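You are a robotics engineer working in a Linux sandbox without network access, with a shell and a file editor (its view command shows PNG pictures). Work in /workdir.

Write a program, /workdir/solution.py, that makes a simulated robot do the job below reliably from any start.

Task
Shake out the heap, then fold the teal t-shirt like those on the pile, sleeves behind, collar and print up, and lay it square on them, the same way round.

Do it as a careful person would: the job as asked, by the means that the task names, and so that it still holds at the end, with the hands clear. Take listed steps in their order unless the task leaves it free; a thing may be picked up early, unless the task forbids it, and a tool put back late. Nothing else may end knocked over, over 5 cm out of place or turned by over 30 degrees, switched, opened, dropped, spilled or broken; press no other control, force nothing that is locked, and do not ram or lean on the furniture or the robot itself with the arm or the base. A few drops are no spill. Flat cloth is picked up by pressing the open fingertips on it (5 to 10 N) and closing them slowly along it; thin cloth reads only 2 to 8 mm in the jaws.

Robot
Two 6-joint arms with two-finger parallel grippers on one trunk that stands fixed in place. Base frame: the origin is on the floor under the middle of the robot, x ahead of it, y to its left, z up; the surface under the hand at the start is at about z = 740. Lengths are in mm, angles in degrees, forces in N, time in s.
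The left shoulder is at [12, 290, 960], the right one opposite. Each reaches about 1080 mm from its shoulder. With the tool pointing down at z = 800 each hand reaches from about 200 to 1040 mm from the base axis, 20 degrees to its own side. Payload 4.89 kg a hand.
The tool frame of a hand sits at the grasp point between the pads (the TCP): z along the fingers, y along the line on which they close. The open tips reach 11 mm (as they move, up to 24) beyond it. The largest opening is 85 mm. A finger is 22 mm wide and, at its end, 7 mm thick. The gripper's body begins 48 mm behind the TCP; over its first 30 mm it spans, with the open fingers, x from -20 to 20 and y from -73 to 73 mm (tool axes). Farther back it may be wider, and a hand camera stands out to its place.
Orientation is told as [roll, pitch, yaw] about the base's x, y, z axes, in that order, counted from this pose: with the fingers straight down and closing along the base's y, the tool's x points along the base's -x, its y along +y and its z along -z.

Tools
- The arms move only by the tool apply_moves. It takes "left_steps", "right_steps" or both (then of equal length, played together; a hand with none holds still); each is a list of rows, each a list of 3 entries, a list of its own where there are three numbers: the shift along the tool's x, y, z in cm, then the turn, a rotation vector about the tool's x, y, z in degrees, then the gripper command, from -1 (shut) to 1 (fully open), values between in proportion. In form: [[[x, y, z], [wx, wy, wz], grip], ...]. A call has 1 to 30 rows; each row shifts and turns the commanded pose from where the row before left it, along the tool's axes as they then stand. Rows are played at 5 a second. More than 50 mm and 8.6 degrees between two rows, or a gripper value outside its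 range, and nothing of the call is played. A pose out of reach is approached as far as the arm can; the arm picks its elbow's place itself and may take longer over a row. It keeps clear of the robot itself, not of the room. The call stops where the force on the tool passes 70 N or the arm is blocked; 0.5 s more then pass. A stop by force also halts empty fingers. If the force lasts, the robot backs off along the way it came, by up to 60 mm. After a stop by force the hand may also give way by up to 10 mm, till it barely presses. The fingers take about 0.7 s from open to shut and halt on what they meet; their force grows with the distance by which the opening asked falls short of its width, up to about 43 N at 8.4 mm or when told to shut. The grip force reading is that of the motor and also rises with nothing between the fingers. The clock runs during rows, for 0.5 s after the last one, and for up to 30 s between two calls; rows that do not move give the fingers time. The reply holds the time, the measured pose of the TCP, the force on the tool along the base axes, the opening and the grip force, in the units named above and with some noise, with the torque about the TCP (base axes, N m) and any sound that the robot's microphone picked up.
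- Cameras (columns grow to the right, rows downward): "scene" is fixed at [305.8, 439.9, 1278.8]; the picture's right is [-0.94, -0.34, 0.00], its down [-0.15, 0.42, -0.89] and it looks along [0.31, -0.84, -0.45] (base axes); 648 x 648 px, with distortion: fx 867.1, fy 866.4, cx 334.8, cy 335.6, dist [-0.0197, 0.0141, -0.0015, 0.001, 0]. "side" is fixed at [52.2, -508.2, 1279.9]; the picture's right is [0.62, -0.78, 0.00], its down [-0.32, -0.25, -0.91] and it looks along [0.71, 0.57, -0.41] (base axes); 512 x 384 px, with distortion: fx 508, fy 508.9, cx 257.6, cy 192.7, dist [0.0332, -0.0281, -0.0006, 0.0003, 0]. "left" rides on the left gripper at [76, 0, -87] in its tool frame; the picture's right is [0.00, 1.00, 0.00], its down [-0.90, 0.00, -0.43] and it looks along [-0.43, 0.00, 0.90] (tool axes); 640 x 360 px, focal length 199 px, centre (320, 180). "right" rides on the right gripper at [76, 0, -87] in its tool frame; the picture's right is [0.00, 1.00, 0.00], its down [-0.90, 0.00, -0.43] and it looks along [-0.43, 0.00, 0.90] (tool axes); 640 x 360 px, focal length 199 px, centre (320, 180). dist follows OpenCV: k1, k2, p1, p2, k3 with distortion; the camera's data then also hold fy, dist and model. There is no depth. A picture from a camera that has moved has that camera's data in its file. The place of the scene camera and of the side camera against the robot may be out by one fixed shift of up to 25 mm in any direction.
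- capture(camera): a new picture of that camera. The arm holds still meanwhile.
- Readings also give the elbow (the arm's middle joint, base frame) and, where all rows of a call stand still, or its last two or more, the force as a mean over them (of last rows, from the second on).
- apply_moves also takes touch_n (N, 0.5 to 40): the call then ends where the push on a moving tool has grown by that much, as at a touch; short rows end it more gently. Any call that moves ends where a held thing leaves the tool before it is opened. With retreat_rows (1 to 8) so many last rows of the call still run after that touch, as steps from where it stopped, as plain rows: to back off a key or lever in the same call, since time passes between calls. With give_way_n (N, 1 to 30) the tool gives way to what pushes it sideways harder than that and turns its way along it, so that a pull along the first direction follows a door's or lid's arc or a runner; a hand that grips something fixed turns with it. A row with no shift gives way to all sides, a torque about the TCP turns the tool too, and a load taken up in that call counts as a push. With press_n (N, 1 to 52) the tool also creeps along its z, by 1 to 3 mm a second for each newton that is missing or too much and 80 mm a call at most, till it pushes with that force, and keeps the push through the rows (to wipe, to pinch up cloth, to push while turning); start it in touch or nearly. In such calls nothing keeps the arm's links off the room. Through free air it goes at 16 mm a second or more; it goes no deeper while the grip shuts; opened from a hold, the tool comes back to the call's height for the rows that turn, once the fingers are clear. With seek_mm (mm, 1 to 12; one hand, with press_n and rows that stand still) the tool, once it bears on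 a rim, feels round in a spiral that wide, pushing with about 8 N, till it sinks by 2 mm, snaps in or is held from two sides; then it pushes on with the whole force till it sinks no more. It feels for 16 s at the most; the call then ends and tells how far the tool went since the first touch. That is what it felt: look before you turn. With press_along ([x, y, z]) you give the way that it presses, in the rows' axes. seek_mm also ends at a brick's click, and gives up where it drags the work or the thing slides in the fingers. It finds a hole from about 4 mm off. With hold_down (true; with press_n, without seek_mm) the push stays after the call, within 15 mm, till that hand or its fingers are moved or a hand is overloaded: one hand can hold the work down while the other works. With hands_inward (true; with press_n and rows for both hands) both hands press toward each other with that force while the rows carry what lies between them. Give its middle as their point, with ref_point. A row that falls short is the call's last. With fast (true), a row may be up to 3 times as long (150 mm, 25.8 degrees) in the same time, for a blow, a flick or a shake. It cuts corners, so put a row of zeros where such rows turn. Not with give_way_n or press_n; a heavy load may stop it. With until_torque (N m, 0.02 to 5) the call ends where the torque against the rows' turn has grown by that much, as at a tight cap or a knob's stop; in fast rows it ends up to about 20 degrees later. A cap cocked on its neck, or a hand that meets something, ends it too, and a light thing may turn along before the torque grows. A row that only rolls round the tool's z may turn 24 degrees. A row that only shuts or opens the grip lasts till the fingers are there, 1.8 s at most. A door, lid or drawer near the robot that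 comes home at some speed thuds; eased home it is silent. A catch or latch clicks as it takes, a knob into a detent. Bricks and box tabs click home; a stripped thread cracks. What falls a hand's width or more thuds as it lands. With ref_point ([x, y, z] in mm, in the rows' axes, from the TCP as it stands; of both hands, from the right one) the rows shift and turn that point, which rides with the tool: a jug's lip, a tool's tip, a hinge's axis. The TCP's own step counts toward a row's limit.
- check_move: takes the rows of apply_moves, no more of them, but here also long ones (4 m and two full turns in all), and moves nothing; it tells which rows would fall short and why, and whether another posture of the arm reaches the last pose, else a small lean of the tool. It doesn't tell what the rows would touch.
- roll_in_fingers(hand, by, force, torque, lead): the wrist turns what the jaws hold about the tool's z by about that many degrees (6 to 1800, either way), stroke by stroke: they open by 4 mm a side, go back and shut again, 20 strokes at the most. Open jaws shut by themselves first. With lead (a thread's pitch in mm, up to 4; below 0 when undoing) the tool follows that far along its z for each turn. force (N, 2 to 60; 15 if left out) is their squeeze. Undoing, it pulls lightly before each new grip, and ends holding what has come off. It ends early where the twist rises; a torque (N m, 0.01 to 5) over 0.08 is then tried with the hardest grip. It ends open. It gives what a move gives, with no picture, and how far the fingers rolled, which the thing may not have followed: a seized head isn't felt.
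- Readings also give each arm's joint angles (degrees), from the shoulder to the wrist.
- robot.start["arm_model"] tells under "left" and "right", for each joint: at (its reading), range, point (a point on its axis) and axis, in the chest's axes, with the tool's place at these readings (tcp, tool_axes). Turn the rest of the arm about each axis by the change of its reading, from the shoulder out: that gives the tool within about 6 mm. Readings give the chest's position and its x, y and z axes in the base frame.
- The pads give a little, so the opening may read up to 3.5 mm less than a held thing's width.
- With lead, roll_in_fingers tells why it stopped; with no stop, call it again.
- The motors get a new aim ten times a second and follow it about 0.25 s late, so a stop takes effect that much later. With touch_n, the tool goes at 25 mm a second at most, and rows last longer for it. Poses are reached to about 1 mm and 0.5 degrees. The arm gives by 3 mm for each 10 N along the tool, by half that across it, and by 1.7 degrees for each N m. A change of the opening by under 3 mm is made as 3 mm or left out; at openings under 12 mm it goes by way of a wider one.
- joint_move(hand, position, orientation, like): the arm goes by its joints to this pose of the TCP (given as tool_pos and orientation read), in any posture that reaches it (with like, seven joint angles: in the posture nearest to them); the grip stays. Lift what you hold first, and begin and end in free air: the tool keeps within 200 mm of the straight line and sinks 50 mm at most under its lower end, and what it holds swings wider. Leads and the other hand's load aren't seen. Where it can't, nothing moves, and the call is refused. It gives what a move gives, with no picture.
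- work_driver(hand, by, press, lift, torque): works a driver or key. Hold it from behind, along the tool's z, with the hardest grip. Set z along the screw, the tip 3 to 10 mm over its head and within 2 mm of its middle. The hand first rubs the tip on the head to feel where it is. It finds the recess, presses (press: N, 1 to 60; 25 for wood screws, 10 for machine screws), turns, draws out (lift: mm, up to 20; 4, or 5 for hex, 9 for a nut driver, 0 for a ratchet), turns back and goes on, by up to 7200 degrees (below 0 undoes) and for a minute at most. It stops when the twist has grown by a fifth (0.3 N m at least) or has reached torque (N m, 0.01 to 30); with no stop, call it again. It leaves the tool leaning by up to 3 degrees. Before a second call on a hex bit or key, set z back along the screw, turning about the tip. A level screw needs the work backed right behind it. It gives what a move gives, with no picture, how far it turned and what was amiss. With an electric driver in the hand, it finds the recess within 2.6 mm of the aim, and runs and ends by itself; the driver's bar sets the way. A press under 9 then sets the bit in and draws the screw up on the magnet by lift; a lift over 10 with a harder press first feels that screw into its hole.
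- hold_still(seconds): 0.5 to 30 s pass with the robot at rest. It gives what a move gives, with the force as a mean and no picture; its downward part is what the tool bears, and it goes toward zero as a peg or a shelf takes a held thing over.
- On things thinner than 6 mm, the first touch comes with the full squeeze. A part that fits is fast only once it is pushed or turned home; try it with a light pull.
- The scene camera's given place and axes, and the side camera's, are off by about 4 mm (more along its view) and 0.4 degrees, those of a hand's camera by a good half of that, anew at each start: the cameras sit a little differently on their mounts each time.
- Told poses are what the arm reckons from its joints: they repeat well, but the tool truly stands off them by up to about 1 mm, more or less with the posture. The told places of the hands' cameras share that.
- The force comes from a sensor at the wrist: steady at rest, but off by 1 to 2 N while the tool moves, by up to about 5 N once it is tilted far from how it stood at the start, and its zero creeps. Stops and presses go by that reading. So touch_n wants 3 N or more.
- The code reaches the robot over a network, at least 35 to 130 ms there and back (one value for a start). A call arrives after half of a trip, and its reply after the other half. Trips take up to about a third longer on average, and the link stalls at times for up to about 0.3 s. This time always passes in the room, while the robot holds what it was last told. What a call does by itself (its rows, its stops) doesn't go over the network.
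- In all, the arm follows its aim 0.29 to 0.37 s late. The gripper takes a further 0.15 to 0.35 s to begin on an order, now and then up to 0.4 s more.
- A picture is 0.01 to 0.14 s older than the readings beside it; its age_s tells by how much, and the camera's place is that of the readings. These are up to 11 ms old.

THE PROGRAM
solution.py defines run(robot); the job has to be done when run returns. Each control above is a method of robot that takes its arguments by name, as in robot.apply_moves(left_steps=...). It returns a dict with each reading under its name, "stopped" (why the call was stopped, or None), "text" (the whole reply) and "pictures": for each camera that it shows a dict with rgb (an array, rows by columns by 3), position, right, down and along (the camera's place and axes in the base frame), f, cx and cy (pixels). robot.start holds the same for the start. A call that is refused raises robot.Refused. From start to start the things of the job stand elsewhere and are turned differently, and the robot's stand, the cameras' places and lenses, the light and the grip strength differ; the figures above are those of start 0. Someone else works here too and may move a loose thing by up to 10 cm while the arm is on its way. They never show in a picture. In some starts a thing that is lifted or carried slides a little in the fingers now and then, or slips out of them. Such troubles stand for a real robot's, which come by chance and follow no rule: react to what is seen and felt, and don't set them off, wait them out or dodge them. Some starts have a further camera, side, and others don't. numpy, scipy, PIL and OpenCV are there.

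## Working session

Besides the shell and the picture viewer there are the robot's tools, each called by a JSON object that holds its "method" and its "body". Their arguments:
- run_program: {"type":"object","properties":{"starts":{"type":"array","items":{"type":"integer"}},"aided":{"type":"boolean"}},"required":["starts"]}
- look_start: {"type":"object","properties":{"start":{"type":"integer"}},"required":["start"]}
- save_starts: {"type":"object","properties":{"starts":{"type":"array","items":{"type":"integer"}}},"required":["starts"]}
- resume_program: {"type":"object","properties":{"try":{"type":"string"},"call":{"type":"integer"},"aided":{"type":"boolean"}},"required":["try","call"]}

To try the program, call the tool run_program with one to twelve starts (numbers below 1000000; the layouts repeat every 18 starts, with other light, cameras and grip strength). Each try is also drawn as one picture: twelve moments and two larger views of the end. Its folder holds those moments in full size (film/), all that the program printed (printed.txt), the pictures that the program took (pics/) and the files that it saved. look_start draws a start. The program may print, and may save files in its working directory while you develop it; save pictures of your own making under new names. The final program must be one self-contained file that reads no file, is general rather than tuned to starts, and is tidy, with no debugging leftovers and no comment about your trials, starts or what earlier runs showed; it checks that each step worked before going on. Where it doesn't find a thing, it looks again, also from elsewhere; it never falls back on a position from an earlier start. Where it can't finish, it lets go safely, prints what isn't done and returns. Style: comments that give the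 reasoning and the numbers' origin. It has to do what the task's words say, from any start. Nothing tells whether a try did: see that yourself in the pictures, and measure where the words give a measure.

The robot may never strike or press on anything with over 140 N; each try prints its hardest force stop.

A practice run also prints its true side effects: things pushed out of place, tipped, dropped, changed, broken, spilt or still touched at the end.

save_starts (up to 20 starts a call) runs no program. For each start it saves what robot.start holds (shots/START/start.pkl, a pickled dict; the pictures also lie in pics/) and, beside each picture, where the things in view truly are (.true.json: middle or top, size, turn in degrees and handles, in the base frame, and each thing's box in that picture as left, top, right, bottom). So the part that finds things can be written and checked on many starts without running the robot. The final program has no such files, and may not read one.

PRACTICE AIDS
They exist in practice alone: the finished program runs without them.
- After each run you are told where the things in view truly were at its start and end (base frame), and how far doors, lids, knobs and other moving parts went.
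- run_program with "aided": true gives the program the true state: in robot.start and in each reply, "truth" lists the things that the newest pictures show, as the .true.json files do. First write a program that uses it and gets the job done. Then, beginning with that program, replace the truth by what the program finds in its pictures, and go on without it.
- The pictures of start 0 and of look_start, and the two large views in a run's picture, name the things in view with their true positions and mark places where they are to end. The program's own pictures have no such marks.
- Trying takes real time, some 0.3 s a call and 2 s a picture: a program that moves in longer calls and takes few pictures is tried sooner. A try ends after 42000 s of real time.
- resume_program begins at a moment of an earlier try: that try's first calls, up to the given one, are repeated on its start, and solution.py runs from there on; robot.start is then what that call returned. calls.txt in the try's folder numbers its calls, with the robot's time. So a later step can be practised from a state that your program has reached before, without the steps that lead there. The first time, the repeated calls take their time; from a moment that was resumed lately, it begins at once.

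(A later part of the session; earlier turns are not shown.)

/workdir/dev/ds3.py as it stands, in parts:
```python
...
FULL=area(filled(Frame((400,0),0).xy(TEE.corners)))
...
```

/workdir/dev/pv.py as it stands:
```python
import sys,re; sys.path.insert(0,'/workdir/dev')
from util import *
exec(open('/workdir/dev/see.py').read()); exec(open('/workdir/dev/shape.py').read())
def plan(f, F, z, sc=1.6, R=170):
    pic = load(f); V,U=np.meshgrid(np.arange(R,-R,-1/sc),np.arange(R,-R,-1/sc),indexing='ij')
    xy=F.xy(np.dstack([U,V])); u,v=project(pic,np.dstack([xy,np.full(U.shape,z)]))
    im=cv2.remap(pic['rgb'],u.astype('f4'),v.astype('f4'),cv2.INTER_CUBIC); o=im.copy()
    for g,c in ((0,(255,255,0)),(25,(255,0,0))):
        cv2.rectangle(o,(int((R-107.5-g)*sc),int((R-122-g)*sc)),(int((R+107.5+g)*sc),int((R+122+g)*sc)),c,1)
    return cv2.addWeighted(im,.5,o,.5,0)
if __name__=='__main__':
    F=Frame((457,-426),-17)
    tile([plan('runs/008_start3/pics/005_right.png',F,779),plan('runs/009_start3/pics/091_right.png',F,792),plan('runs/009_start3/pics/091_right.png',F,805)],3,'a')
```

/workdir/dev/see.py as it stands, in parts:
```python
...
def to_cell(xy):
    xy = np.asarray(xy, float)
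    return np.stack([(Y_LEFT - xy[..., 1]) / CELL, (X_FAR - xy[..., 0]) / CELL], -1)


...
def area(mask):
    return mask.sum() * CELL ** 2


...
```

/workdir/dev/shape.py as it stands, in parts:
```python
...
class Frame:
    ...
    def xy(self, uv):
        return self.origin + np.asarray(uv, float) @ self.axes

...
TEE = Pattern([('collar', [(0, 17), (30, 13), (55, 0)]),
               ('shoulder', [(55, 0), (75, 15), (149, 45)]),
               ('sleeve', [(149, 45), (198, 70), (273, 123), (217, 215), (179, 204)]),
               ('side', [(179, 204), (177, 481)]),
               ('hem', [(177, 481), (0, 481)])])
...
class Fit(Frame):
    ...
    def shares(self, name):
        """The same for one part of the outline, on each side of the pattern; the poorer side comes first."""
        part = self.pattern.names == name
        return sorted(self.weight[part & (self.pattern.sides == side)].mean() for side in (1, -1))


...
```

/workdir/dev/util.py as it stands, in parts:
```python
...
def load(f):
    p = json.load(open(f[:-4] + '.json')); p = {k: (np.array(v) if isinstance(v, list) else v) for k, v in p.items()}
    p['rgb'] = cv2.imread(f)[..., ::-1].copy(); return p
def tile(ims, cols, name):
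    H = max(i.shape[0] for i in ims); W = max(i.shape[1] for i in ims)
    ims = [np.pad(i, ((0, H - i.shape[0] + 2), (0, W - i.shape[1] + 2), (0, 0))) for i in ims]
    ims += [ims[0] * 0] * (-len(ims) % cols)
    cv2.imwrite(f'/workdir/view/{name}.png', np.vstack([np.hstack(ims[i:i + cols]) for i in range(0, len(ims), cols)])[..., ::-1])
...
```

```bash
cd /workdir; cat dev/job.py
```

```text
# ---------------------------------------------------------------------------------------------------------------
# The job. Places on the shirt are (u, v) of the flat pattern.

# The strip that the side folds leave is as wide as a folded shirt at the sleeves. It tapers toward the hem, since
# there each fold rolls outward by some 20 mm while the packet hangs, and must still hide under the shoulders.
WIDTH = {'sleeve': 207.0, 'hem': 168.0}
ROW = {'sleeve': 135.0, 'hem': 460.0}
HALF = np.array([107.0, 118.0])       # half the width and length of a folded shirt, rounded edges included

# Where a hand ends a fold: its place, its height over the table, its lean into the turn and how far it brushes on.
Landing = namedtuple('Landing', 'xy height lean brush')


def hover(xy, z):
    """The pose from which a hand camera has xy in the middle of what its fingers leave free."""
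    return pose(np.asarray(xy) - [25, 0], z, 0, (-5, 0), OPEN)


class Job:
    def __init__(self, robot):
        self.arms = Arms(robot)
        self.pile = None          # its frame
        self.near = None          # the x of the table's near edge
        self.middle = None        # the y of the work place
        self.printed = False      # whether the print showed at the last look

    # ----- looking

    def search(self, find, what):
        """Looks over the whole table with both hands, from one place after another, till find gives something."""
        a = self.arms
        for shift in ((0, 0), (-100, -120), (130, 100), (0, 250)):
            a.move({h: pose(np.add(shift, (560, 220 * SIDE[h])), 1200, 0, (tilt, 0), OPEN)
                    for h, tilt in zip(HANDS, (5, -15))}, step=100)
            pictures = [a.picture(h) for h in HANDS]
            found = find(pictures)
            if found is not None:
                return found, pictures
        raise Lost(what + ' is nowhere to be seen')

    def search_pile(self):
        return self.search(lambda pictures: find_pile(View(pictures, PILE_Z), self.pile), 'the pile')

    def search_shirt(self):
        mask, _ = self.search(lambda pictures: self.shirt_in(View(pictures)), 'the shirt')
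        return GRID[mask].mean(0)

    def shirt_in(self, view):
        """The largest piece of cloth beside the pile; the margin covers the pile's sides and its lower shirt."""
        found = pieces(view.cloth & ~grow(filled(self.pile.xy(FOLDED.corners)), 35), 4000)
        return found[0] if found else None

    def look_at_pile(self, xy, z=1080):
        self.arms.move({'right': hover(xy, z), 'left': pose((480, max(300, xy[1] + 600)), 1120, 0, UPRIGHT, OPEN)},
                       step=100)
        return self.arms.picture('right')

    def locate_pile(self, xy):
        """Measures the pile from right above it, where its height matters least, and sets the work place."""
        for z in (1080, 1130, 1180):
            pile = find_pile(View([self.look_at_pile(xy, z)], PILE_Z), self.pile)
            if pile is not None and pile.share() > 0.65 and np.linalg.norm(pile.origin - xy) < 60:
                break
            say('pile again') #DEV
            xy = (pile or self.search_pile()[0]).origin
        else:
            raise Lost('the pile is not clearly seen')
        # The lower shirt, which lies a little askew, turns the outline by 1.5 degrees against the upper one.
        self.pile = Frame(pile.origin, pile.angle + 1.5)
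        # The spread shirt reaches 273 mm to each side. It lies as near the robot's middle as the pile allows.
        self.middle = max(pile.xy(FOLDED.corners)[:, 1].max() + 300, 0)
        say('pile', np.round(pile.origin), round(pile.angle, 1), round(pile.share(), 2), 'truth', PILE.get('centre'), PILE.get('yaw'), 'middle', round(self.middle)) #DEV

    def survey(self):
        """Finds the pile and the table's edge, and returns where the shirt lies."""
        pile, pictures = self.search_pile()
        view = View(pictures)
        self.near = near_edge(view, pile)
        say('near', self.near) #DEV
        self.locate_pile(pile.origin)
        mask = self.shirt_in(view)
        return self.search_shirt() if mask is None else GRID[mask].mean(0)

    def see_shirt(self, xy, z=1150, hands=HANDS, level=TABLE_Z + 5):
        """The shirt's mask, from above xy. Unless all of it shows, both hands look again from higher up."""
        a = self.arms
        for height, eyes in ((z, hands), (1170, HANDS), (1230, HANDS)):
            xy = np.clip(xy, (380, self.pile.origin[1] + 60), (780, 380))      # in reach, and clear of the wall
            a.move({h: hover(xy + [0, 140 * SIDE[h] * (len(eyes) - 1)], height) for h in eyes}, step=110)
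            view = View([a.picture(h) for h in eyes], level)
            mask = self.shirt_in(view)
            if mask is not None and view.seen[grow(mask, 6)].all():
                break
            say('look again') #DEV
            xy = self.search_shirt() if mask is None else GRID[mask].mean(0)
        if mask is None:
            raise Trouble('the shirt is out of reach')
        self.printed = area(mask & view.yellow) > 1500
        show(view, 'look', TRUTH.get('own_corners', []) + [TRUTH['neck']] if TRUTH else []) #DEV
        return mask

    # ----- handling

    def aside(self, hand):
        """A pose in which an idle hand is out of the other's way, wherever that works on the shirt."""
        return pose((390, self.middle + 450 * SIDE[hand]), 1150, 0, UPRIGHT, OPEN)

    def make_room(self):
        """Leaves the whole table to the right hand."""
        self.arms.move({'left': pose((400, 540), 1120, 0, UPRIGHT, OPEN)}, step=100)

    def let_go(self, hands=HANDS, opening=30):
        """Opens only so far that the fingers don't push the cloth apart, and lifts them off it."""
        a = self.arms
        a.move({h: pose(opening=opening) for h in hands}, {h: pose(z=a.tip(h)[2] + 60) for h in hands}, step=35)

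    def check_hold(self, hands=HANDS):
        if not all(self.arms.holds(h) for h in hands):
            raise Trouble('the cloth has left the fingers')

    def grasp(self, spots, inward, opening, **options):
        """Pinches, and again farther inward if a hand holds less than 2 mm. Returns how much farther that was."""
        a = self.arms
        for deeper in (0, 6, 12):
            a.pinch({h: (xy + deeper * inward[h], *how) for h, (xy, *how) in spots.items()}, opening + deeper, **options)
            if all(a.holds(h, 1.95) for h in spots):
                return deeper
            say('EMPTY') #DEV
            self.let_go(list(spots))
        raise Trouble('the fingers closed on nothing')

    def shake(self, hands, stroke):
        """Two quick strokes there and back, and a pause in which the cloth swings out."""
        a = self.arms
        strokes = [{h: pose(a.tip(h)[:2] + out * np.array(stroke[:2]), a.tip(h)[2] + out * stroke[2]) for h in hands}
                   for out in (1, 0, 1, 0)]
        a.move(*strokes, {'rows': 2}, step=140)
        self.check_hold(hands)

    def pair(self):
        """A function that gives legs for both hands, which keep the cloth between them as taut and as untwisted as
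        it was taken. more pulls them apart; lean tips the left hand away from the right one.
        """
        a = self.arms
        line = a.tip('left')[:2] - a.tip('right')[:2]
        yaws = {h: a.aim[h][3] + 90 - heading(line) for h in HANDS}

        def at(xy, z, angle=0.0, more=0.0, lean=0.0):
            half = (np.linalg.norm(line) + more) / 2 * unit(angle + 90)
            tilts = {'left': lean * unit(angle - 90), 'right': UPRIGHT}
            return {h: pose(np.asarray(xy) + SIDE[h] * half, z, yaws[h] + angle, tilts[h]) for h in HANDS}
        return at

    def put_down(self):
        """After a mishap: lays whatever the hands still hold on the work place, and takes them clear."""
        a = self.arms
        full = [h for h in HANDS if a.holds(h)]
        empty = [h for h in HANDS if h not in full]
        if empty:
            self.let_go(empty)
        if full:
            a.move({h: pose(z=max(a.tip(h)[2], 950)) for h in HANDS}, {h: self.aside(h) for h in empty}, step=80)
            centre = np.mean([a.tip(h)[:2] for h in full], axis=0)
            a.move(*[{h: pose(a.tip(h)[:2] - centre + (self.near + x, self.middle), z, tilt=UPRIGHT) for h in full}
                     for x, z in ((400, 1150), (150, TABLE_Z + 35))], step=60)
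            self.let_go(full)
        a.move({h: pose(z=max(a.tip(h)[2], 950)) for h in HANDS}, step=80)

    # ----- shaking out: each of these steps returns where the shirt then lies, and its likely heading

    def open_out(self, spot, outward):
        """Hangs the shirt by one end, and then by that and the end that hung lowest.

        From a sleeve that gives the other sleeve, so the body hangs open between the hands and its hem comes to lie
        free. The lowest end is found and taken by drawing the hanging shirt out into a strip on the table.
        """
        a, near, y = self.arms, self.near, self.middle
        self.make_room()
        self.grasp({'right': (spot, outward + 90)}, {'right': -unit(outward)}, 55, top=TABLE_Z + 6, over=144)
        # The shirt hangs some 530 mm long. The strip runs aslant, so that each hand has one end in easy reach.
        start, way = np.array([max(near + 20, 350), min(y + 120, 200)]), unit(-25)
        a.move({'right': pose(z=950)}, {'right': pose(start + [60, -20], TABLE_Z + 550, 60, UPRIGHT)}, step=80)
        self.shake(['right'], (0, 0, -100))
        a.move({'right': pose(start, TABLE_Z + 540)}, {'rows': 2}, {'right': pose(start + 530 * way, TABLE_Z + 30)},
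               step=60)
        self.check_hold(['right'])

        a.move({'left': hover(start + 130 * way, 1130)}, step=110)
        view = View([a.picture('left')]); mask = self.shirt_in(view) #DEV
        mask = self.shirt_in(View([a.picture('left')])) #FINAL
        if mask is None:
            raise Trouble('the shirt is not where it was laid')
        held, cloth = a.tip('right')[:2], GRID[mask]
        away = np.linalg.norm(cloth - held, axis=1)
        end = cloth[away > away.max() - 30].mean(0)
        say('strip length', away.max()); show(view, 'strip', [end]) #DEV
        if away.max() < 280:      # no longer than a heap
            raise Trouble('the shirt has not come apart')
        self.grasp({'left': (end, heading(end - held) + 90)}, {'left': unit(heading(held - end))}, 55, top=TABLE_Z + 6)

        # Held by two ends it hangs some 350 mm long. The hands lay it down by coming in as fast as they sink.
        at = self.pair()
        a.move({h: pose(z=a.tip(h)[2] + 100) for h in HANDS}, at((near + 380, y), TABLE_Z + 370, more=5), step=80)
        self.shake(HANDS, (100, 0, 0))
        a.move(at((near + 430, y), TABLE_Z + 345, more=5), {'rows': 2}, at((near + 130, y), TABLE_Z + 45, more=5),
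               at((near + 70, y), TABLE_Z + 15, more=5), step=60)
        self.check_hold()
        self.let_go()
        return (near + 230, y), 0

    def open_heap(self, xy):
        """A heap is high, so it is looked at from right above, by the hand that then takes it."""
        self.make_room()
        return self.open_out(*loose_end(self.see_shirt(xy, 1030, ['right'], TABLE_Z + 4)))

    def hang_by(self, fit, mask, point):
        """Hangs the shirt by a point of the pattern and its mirror image, shakes it and lays it away from the robot."""
        a, y = self.arms, self.middle
        # Where a corner is turned in, the cloth next to it has to do.
        corners = sorted((onto_cloth(mask, fit.xy((s * point[0], point[1]))) for s in (1, -1)), key=lambda xy: -xy[1])
        # Closing across the shirt makes a pleat that runs down it, which doesn't turn the edge over.
        self.grasp({h: (xy, fit.angle + 90) for h, xy in zip(HANDS, corners)},
                   {h: unit(heading(fit.xy((0, 240)) - xy)) for h, xy in zip(HANDS, corners)}, 45)
        # The shirt is 481 mm long, and its low end swings after the hands. So they start short of the table's edge,
        # and end 20 mm beyond where it would just lie flat: that pull draws the wrinkles out.
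        at = self.pair()
        start, end = max(self.near - 50, 340), max(self.near + 485, 850)
        here = (a.tip('left')[0] + a.tip('right')[0]) / 2
        a.move({h: pose(z=TABLE_Z + 60) for h in HANDS}, at(((here + start) / 2 + 60, y), TABLE_Z + 260),
               at((start + 30, y), TABLE_Z + 550), step=80)
        if FORCE(self, 'hang1'): a.move({'left': pose(opening=30)}) #DEV
        if FORCE(self, 'hang2'): a.move(at((self.near + 250, y), 1200)); a.move({h: pose(opening=30) for h in HANDS}) #DEV
        self.shake(HANDS, (100, 0, 0))
        a.move(at((start, y), TABLE_Z + 495), {'rows': 4}, step=60)
        a.move(at((end - 40, y), TABLE_Z + 35), at((end, y), TABLE_Z + 9), step=60)
        self.check_hold()
        # The opening fingers move outward on the cloth, which spreads the pleats that they held.
        a.move({h: pose(z=TABLE_Z + 3) for h in HANDS}, {'rows': 2})
        spreading = [{h: pose(a.aim[h][:2] + [0, out * SIDE[h]], opening=opening) for h in HANDS}
                     for out, opening in ((0, 20), (10, 40), (20, 40))]
        a.move(*spreading, {'rows': 2}, {h: pose(z=TABLE_Z + 65) for h in HANDS}, step=35)
        return (end - 225, y), 0 if point[1] > 240 else 180

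    def spread(self, xy):
        """Looks and hangs the shirt by turns till it lies flat, print down, collar near. Returns its frame and mask."""
        xy, expected = self.open_heap(xy)
        for _ in range(8):
            BUDGET(self) #DEV
            mask = self.see_shirt(xy)
            xy, fit = GRID[mask].mean(0), Fit(mask, TEE)
            top = fit.shares('collar')[0] + fit.shares('collar')[1] > 1.0 and fit.shares('shoulder')[0] > 0.45
            say('free', np.round(fit.origin), round(fit.angle), f'{fit.share():.2f} spill {fit.spill:.2f}', parts(fit), 'printed', self.printed) #DEV
            if not top:           # without a collar a hem looks like a side, so the way it was laid has to tell
                fit = Fit(mask, TEE, about=expected)
                say('prior', np.round(fit.origin), round(fit.angle), f'{fit.share():.2f} spill {fit.spill:.2f}', parts(fit)) #DEV
            sides = fit.shares('side')
            hem = fit.shares('hem')[0] > 0.4 and sides[1] > 0.5 and (top or sides[0] > 0.3)
            if top and hem and self.printed == (abs(fit.angle) < 90):
                # Hanging it by the hem would end with the print up; taking it by a sleeve turns it round.
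                s = 1 if self.printed else -1
                xy, expected = self.open_out(fit.xy((s * 200, 175)), fit.angle + s * 60)
            elif top and hem and not self.printed and abs(fit.angle) < 20 and fit.spill < 0.05:
                return fit, mask
            elif hem:
                xy, expected = self.hang_by(fit, mask, (158, 463))
            elif top:
                xy, expected = self.hang_by(fit, mask, (135, 62))
            else:
                xy, expected = self.open_heap(xy)
        raise Trouble('the shirt does not come to lie flat')

    # ----- folding

    def turn_over(self, landings, way, rise):
        """Carries the pinched edge along an arch to where each hand lands, and lets go.

        The arch is flatter than a half circle by the factor rise, so the flap never pulls at what lies flat. The
        hands lean into the turn, and leave by brushing on along the way: both tip the pinched margin forward.
        """
        a = self.arms
        legs = []
        for angle in np.linspace(0, np.pi, 8)[1:]:
            part, leg = (1 - np.cos(angle)) / 2, {}
            for h, to in landings.items():
                xy, z, tilt = a.aim[h][:2], max(a.aim[h][2], TABLE_Z + 4), a.aim[h][4:6]
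                arch = rise * np.linalg.norm(to.xy - xy) / 2 * np.sin(angle)
                leg[h] = pose(xy + part * (to.xy - xy), z + part * (TABLE_Z + to.height - z) + arch,
                              tilt=tilt - angle / np.pi * (to.lean + tilt @ way) * way)
            legs.append(leg)
        a.move(*legs, step=70)
        self.check_hold(landings)
        brushed = {h: pose(to.xy + to.brush * way, TABLE_Z + to.height + 4) for h, to in landings.items()}
        a.move({h: pose(opening=30) for h in landings}, {'rows': 2}, {'step': 20, **brushed}, {'rows': 1},
               {h: pose(brushed[h][:2] + 20 * way, TABLE_Z + 90) for h in landings})

    def fold_side(self, shirt, mask, s, lines):
        """Folds in the side s (1 or -1); lines holds the u of the fold at the sleeve and at the hem.

        Whatever still stands out afterwards is folded again. Returns the new mask.
        """
        a, way = self.arms, -s * shirt.axes[0]
        hands = dict(zip(('hem', 'sleeve'), HANDS[::s]))      # the hand of that side takes the far end
        opening = 32.0            # a small pinch leaves a small margin that could be turned back
        for tries_left in (3, 2, 1, 0):
            outline = Outline(mask, shirt)
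            rows = {'sleeve': ROW['sleeve'], 'hem': outline.end(1, outline.side(s, 400) - s * 50) - 22}
            edges = {part: outline.side(s, v) for part, v in rows.items()}
            out = [part for part in rows if s * (edges[part] - lines[part]) > 28]       # less can't be pinched
            say('side', s, 'edges', {k: round(v) for k, v in edges.items()}, 'lines', {k: round(v) for k, v in lines.items()}, out, profile(outline)) #DEV
            if not out:
                return mask
            if not tries_left:
                break
            landings = {}
            for part in out:
                h = hands[part]
                spot = shirt.xy((edges[part] - s * (opening / 2 - 2), rows[part]))      # both tips just on the cloth
                if not landings:
                    a.move({k: pose(spot + 100 * way, 950) if k == h else self.aside(k) for k in HANDS}, step=110)
                else:
                    # The sleeve's hand has crossed over. It draws back and leans away to let the other arm pass.
                    first = hands['sleeve']
                    a.move({first: pose(shirt.xy((s * 180, rows['sleeve'])), TABLE_Z + 45)},
                           {first: pose(shirt.xy((s * 165, rows['sleeve'])), tilt=-35 * way)})
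                    a.move({h: pose(spot, 950, 0, UPRIGHT)}, step=110)
                deeper = self.grasp({h: (spot, shirt.angle + 90)}, {h: way}, opening)
                # The cloth leaves the pinch where the inner tip was set, and that point is mirrored in the fold.
                # The closing fingers have drawn the shirt toward them by about a third of their opening.
                inner = edges[part] - s * (opening - 2 + 1.5 * deeper)
                xy = shirt.xy((2 * (lines[part] + s * 0.3 * opening) - inner, rows[part]))
                # The sleeve is the thicker part. At the hem a longer brush would push the other flap back.
                landings[h] = Landing(xy, 27, 35, 40) if part == 'sleeve' else Landing(xy, 17, 20, 22)
            self.turn_over(landings, way, rise=0.75)
            mask = self.see_shirt(shirt.xy((0, 240)))
        raise Trouble('a side does not stay folded')

    def fold_sides(self, shirt, mask):
        """Folds the flat shirt into a strip and returns that strip's frame and mask."""
        outline = Outline(mask, shirt)
        centre = (outline.side_line(1, 250, 440) + outline.side_line(-1, 250, 440)) / 2
        say('frame', np.round(shirt.origin), round(shirt.angle, 1), 'centre', centre(135).round(), centre(460).round()) #DEV
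        # At the sleeves the middle lies between the collar's (u = 0) and the body's.
        mask = self.fold_side(shirt, mask, 1, {'sleeve': centre(250) / 2 + WIDTH['sleeve'] / 2,
                                               'hem': centre(ROW['hem']) + WIDTH['hem'] / 2})
        # The second fold is measured from the first as that came out, so their errors don't add up in the width.
        first = Outline(mask, shirt).side_line(1, 70, 450)
        mask = self.fold_side(shirt, mask, -1, {part: first(v) - WIDTH[part] for part, v in ROW.items()})
        outline = Outline(mask, shirt)
        left, right = outline.side_line(1, 70, 450), outline.side_line(-1, 70, 450)
        if not (185 < (left - right)(ROW['sleeve']) < 232 and 135 < (left - right)(ROW['hem']) < 215):
            raise Trouble('the strip is not as wide as the pile')
        centre = (left + right) / 2
        return Frame(shirt.xy((centre(0), 0)), shirt.angle + heading((1, centre.deriv()(0)))), mask

    def fold_half(self, strip, mask):
        """Brings the hem to the collar. The pinches lie near the strip's edges, where they also take the flaps."""
        outline, way, opening = Outline(mask, strip), -strip.axes[1], 40
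        collar = min(outline.end(-1, u) for u in (55, -55))
        spots, landings = {}, {}
        for h, s in SIDE.items():
            hem = outline.end(1, 55 * s)
            # Side by side the hands need 110 mm between their tips, and a lean of 6 degrees to part their wrists.
            u = s * max(58, s * outline.side(s, hem - 28) - 20)
            tilt = self.arms.stance(h, strip.xy((u, hem - 10)), strip.angle, 6)[1]
            lean = np.hypot(*tilt)
            # One tip is set beside the hem: so short a margin springs straight when let go, a longer one stays
            # doubled. A leaning finger takes the cloth only with a corner, 8 mm from its middle, and needs more.
            bite, corner = 24 + lean / 3, tilt * 8 / max(lean, 20)
            spots[h] = strip.xy((u, hem - bite + opening / 2)) + corner, strip.angle, 6
            # The two leans together must leave the camera above the table.
            landings[h] = Landing(strip.xy((u, collar + bite + 3)) + corner, 26, 50 - lean / 3, 30)
        deeper = self.grasp(spots, dict.fromkeys(HANDS, way), opening, top=TABLE_Z + 8)
        self.turn_over({h: to._replace(xy=to.xy - 1.5 * deeper * way) for h, to in landings.items()}, way, rise=0.7)

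    def find_fold(self, strip):
        """Checks the packet and returns the frame of its fold: in the middle of that edge, heading out of it."""
        mask = self.see_shirt(strip.xy((0, 200)), 1130, level=TABLE_Z + 15)
        outline = Outline(hull(mask), strip)          # the white lettering on the fold leaves notches in the mask
        say('packet', profile(outline)) #DEV
        width, length = np.ptp(outline.uv, axis=0)
        if not (185 < width < 245 and 205 < length < 290 and area(mask) > 0.75 * width * length):
            raise Trouble('the packet is not square')
        ends = [outline.end(1, u) for u in (70, -70)]
        v = np.mean(ends)
        u = (outline.side(1, v - 40) + outline.side(-1, v - 40)) / 2
        return Frame(strip.xy((u, v)), strip.angle + heading((140, ends[1] - ends[0])))

    # ----- stacking

    def lift_by_fold(self, fold, floor):
        """Takes the packet by both ends of its fold, one tip beside it and one on it, and lifts it till it hangs."""
        # The fold heads away from the robot on the table. On the pile it heads toward it, and the arms cross.
        s, lean = (1, 0) if floor == TABLE_Z else (-1, 18)
        angle = wrap(fold.angle, 180)
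        self.grasp({'left': (fold.xy((75 * s, -8)), angle, lean), 'right': (fold.xy((-75 * s, -8)), angle)},
                   dict.fromkeys(HANDS, -fold.axes[1]), 46, top=floor + 13)
        at = self.pair()
        self.arms.move(at(fold.xy((0, -50)), floor + 110, angle, lean=lean),
                       at(fold.xy((0, -130)), PILE_Z + 275, angle, lean=lean), step=60)
        self.check_hold()
        return at

    def lay_on_pile(self, at):
        """Lays the hanging packet down from the pile's far edge to its near one.

        It hangs some 230 mm long. Its loose ends touch down at the far edge and the hands come in as fast as they
        sink; they end where the fold, as it rolls out of the fingers, just reaches the near edge. They keep the fold
        taut by 5 mm. The left hand leans away, since its arm reaches across the right one.
        """
        a, pile = self.arms, self.pile
        over, *down = (at(pile.xy((0, v)), PILE_Z + height, pile.angle, more=5, lean=lean)
                       for v, height, lean in ((122, 255, 10), (122, 238, 10), (-54, 55, 22), (-89, 26, 22)))
        a.move(over, {'rows': 7}, step=55)            # the pause lets it swing out
        if FORCE(self, 'carry'): a.move({'left': pose(opening=30)}) #DEV
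        self.check_hold()
        a.picture('right'); a.picture('scene') #DEV
        a.move(*down, step=50)
        self.check_hold()
        a.picture('left'); a.picture('right') #DEV
        self.let_go(opening=36)
        a.move({h: pose(a.tip(h)[:2] + [60, 150 * (h == 'left')], 950) for h in HANDS}, step=100)

    def see_stack(self):
        """The plan of the pile's top, and the cloth of the pile with all that lies on it."""
        view = View([self.look_at_pile(self.pile.origin)], PILE_Z + 20)
        on_pile = filled(self.pile.xy(FOLDED.corners))
        return view, ndimage.binary_propagation(on_pile & view.cloth, mask=view.cloth)

    def inspect(self, bare):
        """Returns where the fold of the top shirt lies, and that shirt's worst flaw as a share of what is allowed.

        Its edges don't show against the shirts under it, so it is judged by its print, which lies 95 mm from the
        fold, and by the cloth outside the bare pile. That may lie 25 mm beyond the pile's edges, and 15 mm beyond
        the shirt's own. On a smooth chest the weave makes the brightness vary by 2 %; creases add half as much.
        """
        pile = self.pile
        view, cloth = self.see_stack()
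        gear = min(view.gears(), key=lambda xy: np.linalg.norm(xy - pile.origin), default=None)
        show(view, 'end', TRUTH['own_corners'] + [TRUTH['neck']] if TRUTH else [], [pile.xy(FOLDED.corners)]); self.arms.picture('scene') #DEV
        for dy in (-60, 70): self.arms.move({'right': hover(pile.origin + [10, dy], 1020)}, step=100); self.arms.picture('right') #DEV
        off, flaw = np.zeros(2), np.inf
        if gear is not None:
            off, outside = pile.uv(gear) - (0, 95 - HALF[1]), pile.uv(GRID[cloth & ~grow(bare, 3)])
            shift = max(*abs(off), (abs(outside) - HALF).max(initial=0))
            sticking_out = (abs(outside - off) - HALF).max(initial=0)
            chest = filled(Frame(gear, pile.angle).xy([(85, -60), (85, 65), (-85, 65), (-85, -60)]))
            flaw = max(shift / 25, sticking_out / 15, view.creasing(chest) / 0.032)
            say('end', profile(Outline(hull(cloth), Frame(pile.xy((0, -120)), pile.angle))), 'gear off', off.round(), 'shift', round(shift), 'out', (abs(outside - off) - HALF).max(0, initial=-99).round(), f'crease {1000 * view.creasing(chest):.0f} flaw {100 * flaw:.0f}') #DEV
        return Frame(pile.xy(off - (0, HALF[1])), pile.angle + 180), flaw

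    def stack(self, strip, last_go):
        """Lays the packet on the pile and returns whether it lies neatly there.

        Laying it a second time smooths and centres it, so that is done even when it is only near a limit. If that
        doesn't help, it is taken off to be folded anew, unless this is the last go.
        """
        self.locate_pile(self.pile.origin)            # it may have been moved meanwhile
        bare = self.see_stack()[1]
        fold = self.find_fold(strip)
        for floor, limit in ((TABLE_Z, 0.85), (PILE_Z, 1.0)):
            self.lay_on_pile(self.lift_by_fold(fold, floor))
            fold, flaw = self.inspect(bare)
            if FORCE(self, 'pile'): break #DEV
            if flaw < limit:
                return True
        if last_go:
            return False
        self.lift_by_fold(fold, PILE_Z)
        raise Trouble('the shirt does not come to lie neatly on the pile')

    def do(self, last_go):
        """One go at the whole job. Returns whether the shirt lies neatly on the pile."""
        strip, mask = self.fold_sides(*self.spread(self.survey()))
        if FORCE(self, 'strip'): raise Trouble('forced') #DEV
        self.fold_half(strip, mask)
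        if FORCE(self, 'packet'): raise Trouble('forced') #DEV
        return self.stack(strip, last_go)


@guarded #DEV
def run(robot):
    choose(robot) #DEV
    job = Job(robot)
    for goes_left in (3, 2, 1, 0):
        try:
            if job.do(last_go=not goes_left):
                print('Done: the shirt lies folded on the pile.')
            else:
                print('Not done: the folded shirt is on the pile, but does not lie neatly on it.')
            return
        except Lost as lost:
            print(f'Not done: {lost}.')
            return
        except Trouble as trouble:
            print(f'Mishap: {trouble}.')
            say('TROUBLE', trouble) #DEV
            try:
                job.put_down()
            except Trouble as further:
                print(f'Mishap: {further}.')
    print('Not done: the shirt is not folded and stacked.')
```

```bash
cd /workdir; cat dev/x.py; echo ------; cat dev/r2.py; echo ------; cat dev/ds.py; echo -----; cat dev/ds2.py; echo -----; cat dev/ds3.py; ls -la /tmp/*.pkl; ls runs | tail -30
```

```text
@guarded
def run(robot):
    j = Job(robot); a = j.arms; a.state.setdefault('stopped', None); h = 'right'
    for n, (o, up) in enumerate(((12, 2), (12, 2), (9, 2), (12, 3))):
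        try:
            if n: a.move({h: pose((317, -234 + 8 * n), 790, opening=55)}, {h: pose(z=752)}, {h: pose(z=741)})
            a.move({'rows': 2, h: pose()}, {h: pose(opening=o)}, press_n=7.0); tell(a, f'press {o}')
            a.move({h: pose(z=a.tip(h)[2] + up)}, {h: pose(opening=0)}); tell(a, f'shut {up}')
            a.move({h: pose(z=830)}); tell(a, 'lift'); print([np.round(t['own_corners'][2]) for t in a.state['truth'] if t['name'] == 'teal t-shirt'])
            a.move({h: pose((317, -260), 750)})
        except Trouble: tell(a, 'trouble')
        j.let_go([h])
------

# ---- resume (dev only)
_init0 = Arms.__init__
def init0(self, robot):
    if 'arm_model' not in robot.start: robot.start['arm_model'] = {h: {'point': [[60, 420 * SIDE[h], 0]]} for h in HANDS}
    robot.start.setdefault('chest position', [0, 0, 960]); _init0(self, robot)
Arms.__init__ = init0
def tell(a, what, h='right'):
    s = a.state; print(what, s['t'], np.round(a.tip(h), 1), s[h + '_wrist_force'], s[h + '_torque'], s[h + '_opening'], s[h + '_joint angles'], s['stopped'])
------
import sys,re; sys.path.insert(0,'/workdir/dev')
from pv import *
from multiprocessing import Pool
def items(d):
    caps=[float(l.split()[1]) for l in open(d+'/calls.txt') if 'capture' in l]
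    pics=[f for f in sorted(glob.glob(d+'/pics/*.png')) if not os.path.basename(f).startswith('000')]
    if len(caps)!=len(pics): print('mismatch',d,len(caps),len(pics)); return []
    out=[]; n=0
    for l in open(d+'/log.txt'):
        if l.startswith('  pic'):
            t=float(re.search(r't=(\S+)',l).group(1)); c,neck=eval(re.search(r'\[.*\]',l).group()); op=float(l.split()[-2])
        if l.startswith('free'):
            fs=[p for p,tc in zip(pics,caps) if -0.15<tc-t<0.9][:2]; n+=1
            out.append(dict(name=f"{d[6:8]}_{d[14:]}.{n}",files=fs,truth=np.array(c+[neck])[:,:2],open=op))
    return out
def build(it):
    view=View([load(f) for f in it['files']],TABLE_Z+5); c=it['truth'].mean(0)
    m=min(pieces(view.cloth,4000),key=lambda m:np.linalg.norm(GRID[m].mean(0)-c))
    g=GRID[m].mean(0); a=to_cell(g+330).astype(int).clip(0); 
    return dict(it,mask=np.packbits(m),yellow=area(m&view.yellow),crop=a,rgb=view.rgb[a[1]:a[1]+330,a[0]:a[0]+330].clip(0,255).astype('u1'))
def unpack(it): return np.unpackbits(it['mask'])[:GRID_X.size].reshape(GRID_X.shape)>0
if __name__=='__main__':
    X=[i for d in sys.argv[2:] for i in items(d)]
    with Pool(8) as p: R=p.map(build,X)
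    pickle.dump(R,open(sys.argv[1],'wb')); print(len(R))
-----
from ds import *
def f(it):
    m=unpack(it); out=[]
    for about in (None,15):
        F=Fit(m,TEE,about=about); out.append(F)
    return out
if __name__=='__main__':
    D=pickle.load(open('/tmp/ds.pkl','rb'))
    with Pool(2) as p: R=p.map(f,D)
    pickle.dump([[(F.origin,F.angle,F.weight,F.spill) for F in r] for r in R],open('/tmp/fits.pkl','wb'))
-----
from ds import *
D=pickle.load(open('/tmp/ds.pkl','rb')); R=pickle.load(open('/tmp/fits.pkl','rb'))
def mk(o,a,w,s):
    F=Fit.__new__(Fit); Frame.__init__(F,o,a); F.pattern,F.weight,F.spill=TEE,w,s; return F
for it,r in zip(D,R): it['free'],it['prior']=mk(*r[0]),mk(*r[1]); it['m']=unpack(it)
FULL=area(filled(Frame((400,0),0).xy(TEE.corners)))
if __name__=='__main__':
  print(FULL)
  for it in sorted(D,key=lambda it:area(it['m'])):
    F=it['free']; T=it['truth']; th=heading(T[:2].mean(0)-T[4]); top=sum(F.shares('collar'))>1 and F.shares('shoulder')[0]>.45
    nominal=it['name'][:2]!='23' and it['name'][3:6]!='107'
    if area(it['m'])/FULL>0.56 and not nominal: print(it['name'].ljust(10),f"A {area(it['m'])/FULL:.2f} open {it['open']:.2f} th {th:4.0f} free {F.angle:4.0f} {F.share():.2f} top {top:d} hem {F.shares('hem')[0]:.1f}/{F.shares('hem')[1]:.1f} prior {it['prior'].angle:3.0f} {it['prior'].share():.2f} y {it['yellow']:.0f}")
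  for k in '12': 
    A=[area(it['m'])/FULL for it in D if it['name'][:2]!='23' and it['name'][3:6]!='107' and it['name'][-1]==k]; print(k,np.round(np.percentile(A,[0,50,100]),2))
-rw-r--r-- 1 agent agent 75834896 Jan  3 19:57 /tmp/ds.pkl
-rw-r--r-- 1 agent agent   280771 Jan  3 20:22 /tmp/fits.pkl
021_start82
021_start83
021_start85
021_start89
022_start102
022_start103
022_start104
022_start105
022_start106
022_start107
022_start91
022_start94
022_start95
022_start96
022_start98
022_start99
023_start108
023_start110
023_start111
023_start112
023_start115
023_start116
023_start118
023_start119
023_start120
023_start121
023_start124
023_start125
024_start119
025_start119
```

```bash
cd /workdir; cat dev/fake3.py; echo -----; cat dev/seq.py; echo ----; cat dev/util.py; echo ----; cat dev/sum.sh; cat chk.sh; nproc; free -g
```

```text
"""Offline run of the whole job on synthetic scenes."""
import sys; sys.path.insert(0,'/workdir/dev')
from fake import *
import glob
os.makedirs('/tmp/fake', exist_ok=True); os.chdir('/tmp/fake')
g = {}; exec(open('/workdir/solution.py').read() + open('/workdir/dev/scene.py').read(), g); n = int(sys.argv[1]); f = Fake(n); f.g = g; g['VERBOSE'] = False
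things = sum((json.load(open(x))['things'] for x in sorted(glob.glob(f'/workdir/shots/{n}/pics/*.true.json'))), []); f.start['truth'] = things
pile = g['Frame'](*[(t['centre'][:2], t['yaw'] + 89) for t in things if t['name'].startswith('folded') and t['centre'][2] > 760][0])
near = {4: 490, 5: 400, 13: 383, 12: 390, 17: 440, 0: 340, 6: 340, 10: 300, 16: 390, 7: 330, 14: 290}.get(n, 245)
g['near_edge'] = lambda *a: near
def picture(self, hand):
    if hand not in g['HANDS']: return
    j = g['JOB'][0]; j.first = pile
    if not hasattr(j, 'near'): j.near = near
    if not hasattr(j, 'middle'): j.middle = 0
    return g['synthetic'](self, hand)
g['Arms'].picture = picture
if not os.environ.get('FORCE'): g['FORCE'] = lambda *a: None
g['run'](f)
print(open('log.txt').read())
-----
import sys,re; sys.path.insert(0,'/workdir/dev')
from pv import *
# seq.py cols scale dirs: the two-handed plan views in order
ims=[]; sc=float(sys.argv[2]); cols=int(sys.argv[1])
for d in sys.argv[3:]:
    log=open(d+'/log.txt').read(); near=float(re.findall(r'^near (\S+)',log,re.M)[0]); mid=float(re.findall(r'middle (\S+)',log)[0])
    fs=sorted(glob.glob(d+'/v*.png'))
    for f,nx in zip(fs,fs[1:]+['']):
        if ('strip' in f or 'strip' in nx or 'end' in f) and not os.environ.get('STRIP'): continue
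        im=cv2.imread(f)[...,::-1]; a=to_cell((near+620,mid+float(os.environ.get('L',340)))).astype(int); b=to_cell((near-30,mid-340)).astype(int)
        ims.append(label(cv2.resize(im[a[1]:b[1],a[0]:b[0]],None,fx=sc,fy=sc,interpolation=cv2.INTER_AREA),d[14:]+' '+f.split('/')[-1][1:3]))
tile(ims,cols,'a')
----
import json, pickle, glob, os, numpy as np, cv2
def load(f):
    p = json.load(open(f[:-4] + '.json')); p = {k: (np.array(v) if isinstance(v, list) else v) for k, v in p.items()}
    p['rgb'] = cv2.imread(f)[..., ::-1].copy(); return p
def tile(ims, cols, name):
    H = max(i.shape[0] for i in ims); W = max(i.shape[1] for i in ims)
    ims = [np.pad(i, ((0, H - i.shape[0] + 2), (0, W - i.shape[1] + 2), (0, 0))) for i in ims]
    ims += [ims[0] * 0] * (-len(ims) % cols)
    cv2.imwrite(f'/workdir/view/{name}.png', np.vstack([np.hstack(ims[i:i + cols]) for i in range(0, len(ims), cols)])[..., ::-1])
def outline(im, m, col):
    cs, _ = cv2.findContours(m.astype(np.uint8), cv2.RETR_LIST, cv2.CHAIN_APPROX_NONE); cv2.drawContours(im, cs, -1, col, 1)
def label(im, t): cv2.putText(im, str(t), (3, 14), 0, 0.5, (255, 0, 0), 1, cv2.LINE_AA); return im
----
for d in $*; do echo "$d $(grep ^layout $d/log.txt | sed -E "s/[{}':,]//g; s/rounds.*relay [A-Za-z]*//") | pinches $(grep press_n $d/log.txt | tail -3 | grep -oE ' o[0-9.]+' | tr -d '\no') $(grep -cE 'SHORT' $d/log.txt) $(grep -E 'EMPTY|TROUBLE' $d/log.txt | tr '\n' ' ')"; grep -E "^end" $d/log.txt | sed -E 's/.* top/    top/; s/\. */ /g' | tr '\n' ' '; echo; done
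for n in $*; do echo == $n; python3 dev/fake.py $n | grep -A1 -E '!!!|Error|EXC' | grep -v "^--" | sed 's/F\[[^]]*\]//g' | paste - - | grep -v -E "\((3[0-9]|4[0-9]), '[a-z0-9]*', '[a-z0-9]*'\) stretch ([0-7]..|80.) cam z ([89]|1)" | sed 's/  */ /g' | cut -c1-190; done
2
               total        used        free      shared  buff/cache   available
Mem:               3           0           3           0           0           3
Swap:              0           0           0
```

```bash
cd /workdir/dev; cat > gal.py <<'E'
from ds3 import *
def pic(it, F=None, pts=(), text=''):
    im=it['rgb'].copy()
    if F is not None: cv2.polylines(im,[np.round(to_cell(F.xy(TEE.corners))-it['crop']).astype(np.int32)],True,(255,0,255),1)
    for k,p in enumerate(it['truth']): cv2.circle(im,tuple(np.round(to_cell(p)-it['crop']).astype(int).tolist()),4,[(255,0,0),(255,0,0),(0,0,255),(0,0,255),(255,255,255)][k],-1)
    for p in pts: cv2.drawMarker(im,tuple(np.round(to_cell(p)-it['crop']).astype(int).tolist()),(255,255,0),cv2.MARKER_CROSS,14,2)
    im=cv2.resize(im,None,fx=.6,fy=.6,interpolation=cv2.INTER_AREA)
    cv2.putText(im,it['name'][3:]+' '+text,(2,10),0,0.36,(255,0,0),1,cv2.LINE_AA); return im
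if __name__=='__main__':
    X=[it for it in D if it['name'][3:6] in sys.argv[1:]]
    tile([pic(it,None,(),f"{area(it['m'])/FULL:.2f}") for it in X],8,'a')
E
python3 - <<'E'
import pickle,collections
D=pickle.load(open('/tmp/ds.pkl','rb')); print(collections.Counter(it['name'].split('.')[0] for it in D))
E
python3 gal.py 107 112 119 125
```

```text
Counter({'23_112': 12, '23_119': 11, '23_108': 10, '23_110': 10, '23_115': 10, '23_116': 10, '23_118': 10, '23_120': 10, '23_121': 10, '23_125': 10, '23_124': 9, '23_111': 7, '16_55': 2, '16_58': 2, '16_59': 2, '16_60': 2, '16_62': 2, '16_63': 2, '16_66': 2, '16_67': 2, '16_68': 2, '16_69': 2, '16_70': 2, '16_71': 2, '21_72': 2, '21_73': 2, '21_74': 2, '21_75': 2, '21_76': 2, '21_77': 2, '21_79': 2, '21_80': 2, '21_82': 2, '21_83': 2, '21_85': 2, '21_89': 2, '22_102': 2, '22_103': 2, '22_104': 2, '22_105': 2, '22_106': 2, '22_107': 2, '22_91': 2, '22_94': 2, '22_95': 2, '22_96': 2, '22_98': 2, '22_99': 2})
```

View /workdir/view/a.png

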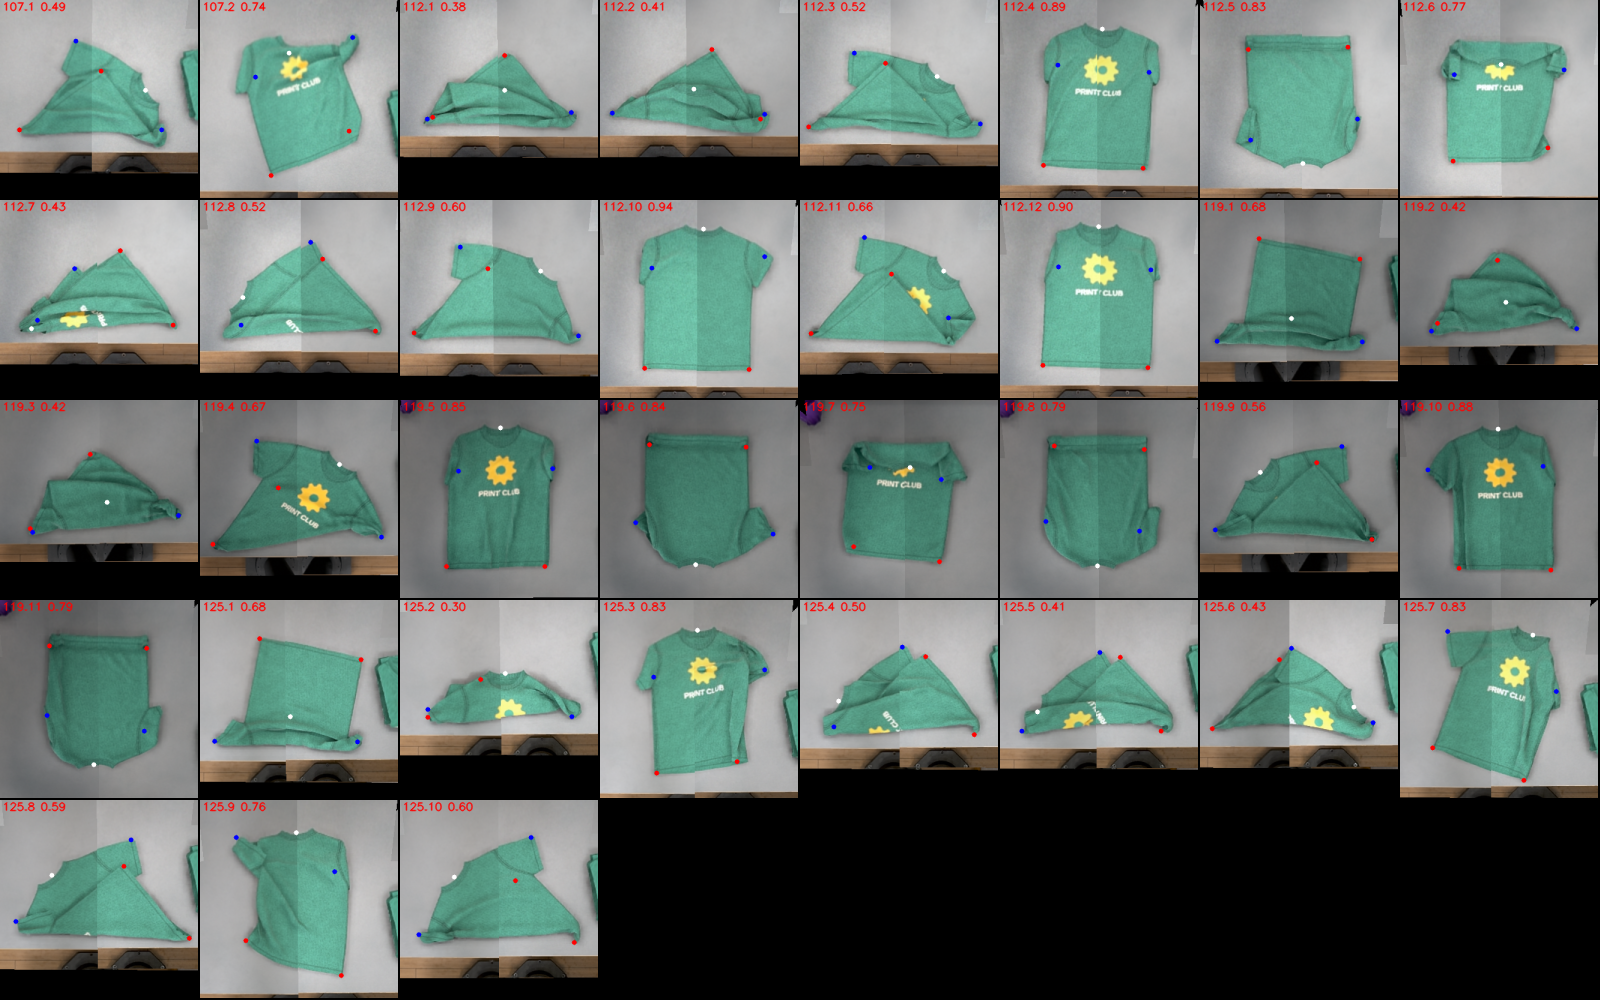

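```bash
cd /workdir/dev; cat > gal2.py <<'E'
from gal import *
X=[it for it in D if it['name'][:2]=='23' and area(it['m'])/FULL<0.66 and it['name'][3:6] not in ('112','119','125')]
def top(F): return sum(F.shares('collar'))>1 and F.shares('shoulder')[0]>.45
tile([pic(it,it['free'] if top(it['free']) else None,(),f"{area(it['m'])/FULL:.2f}") for it in X],8,'a'); print(len(X))
E
python3 gal2.py
```

```text
47
```

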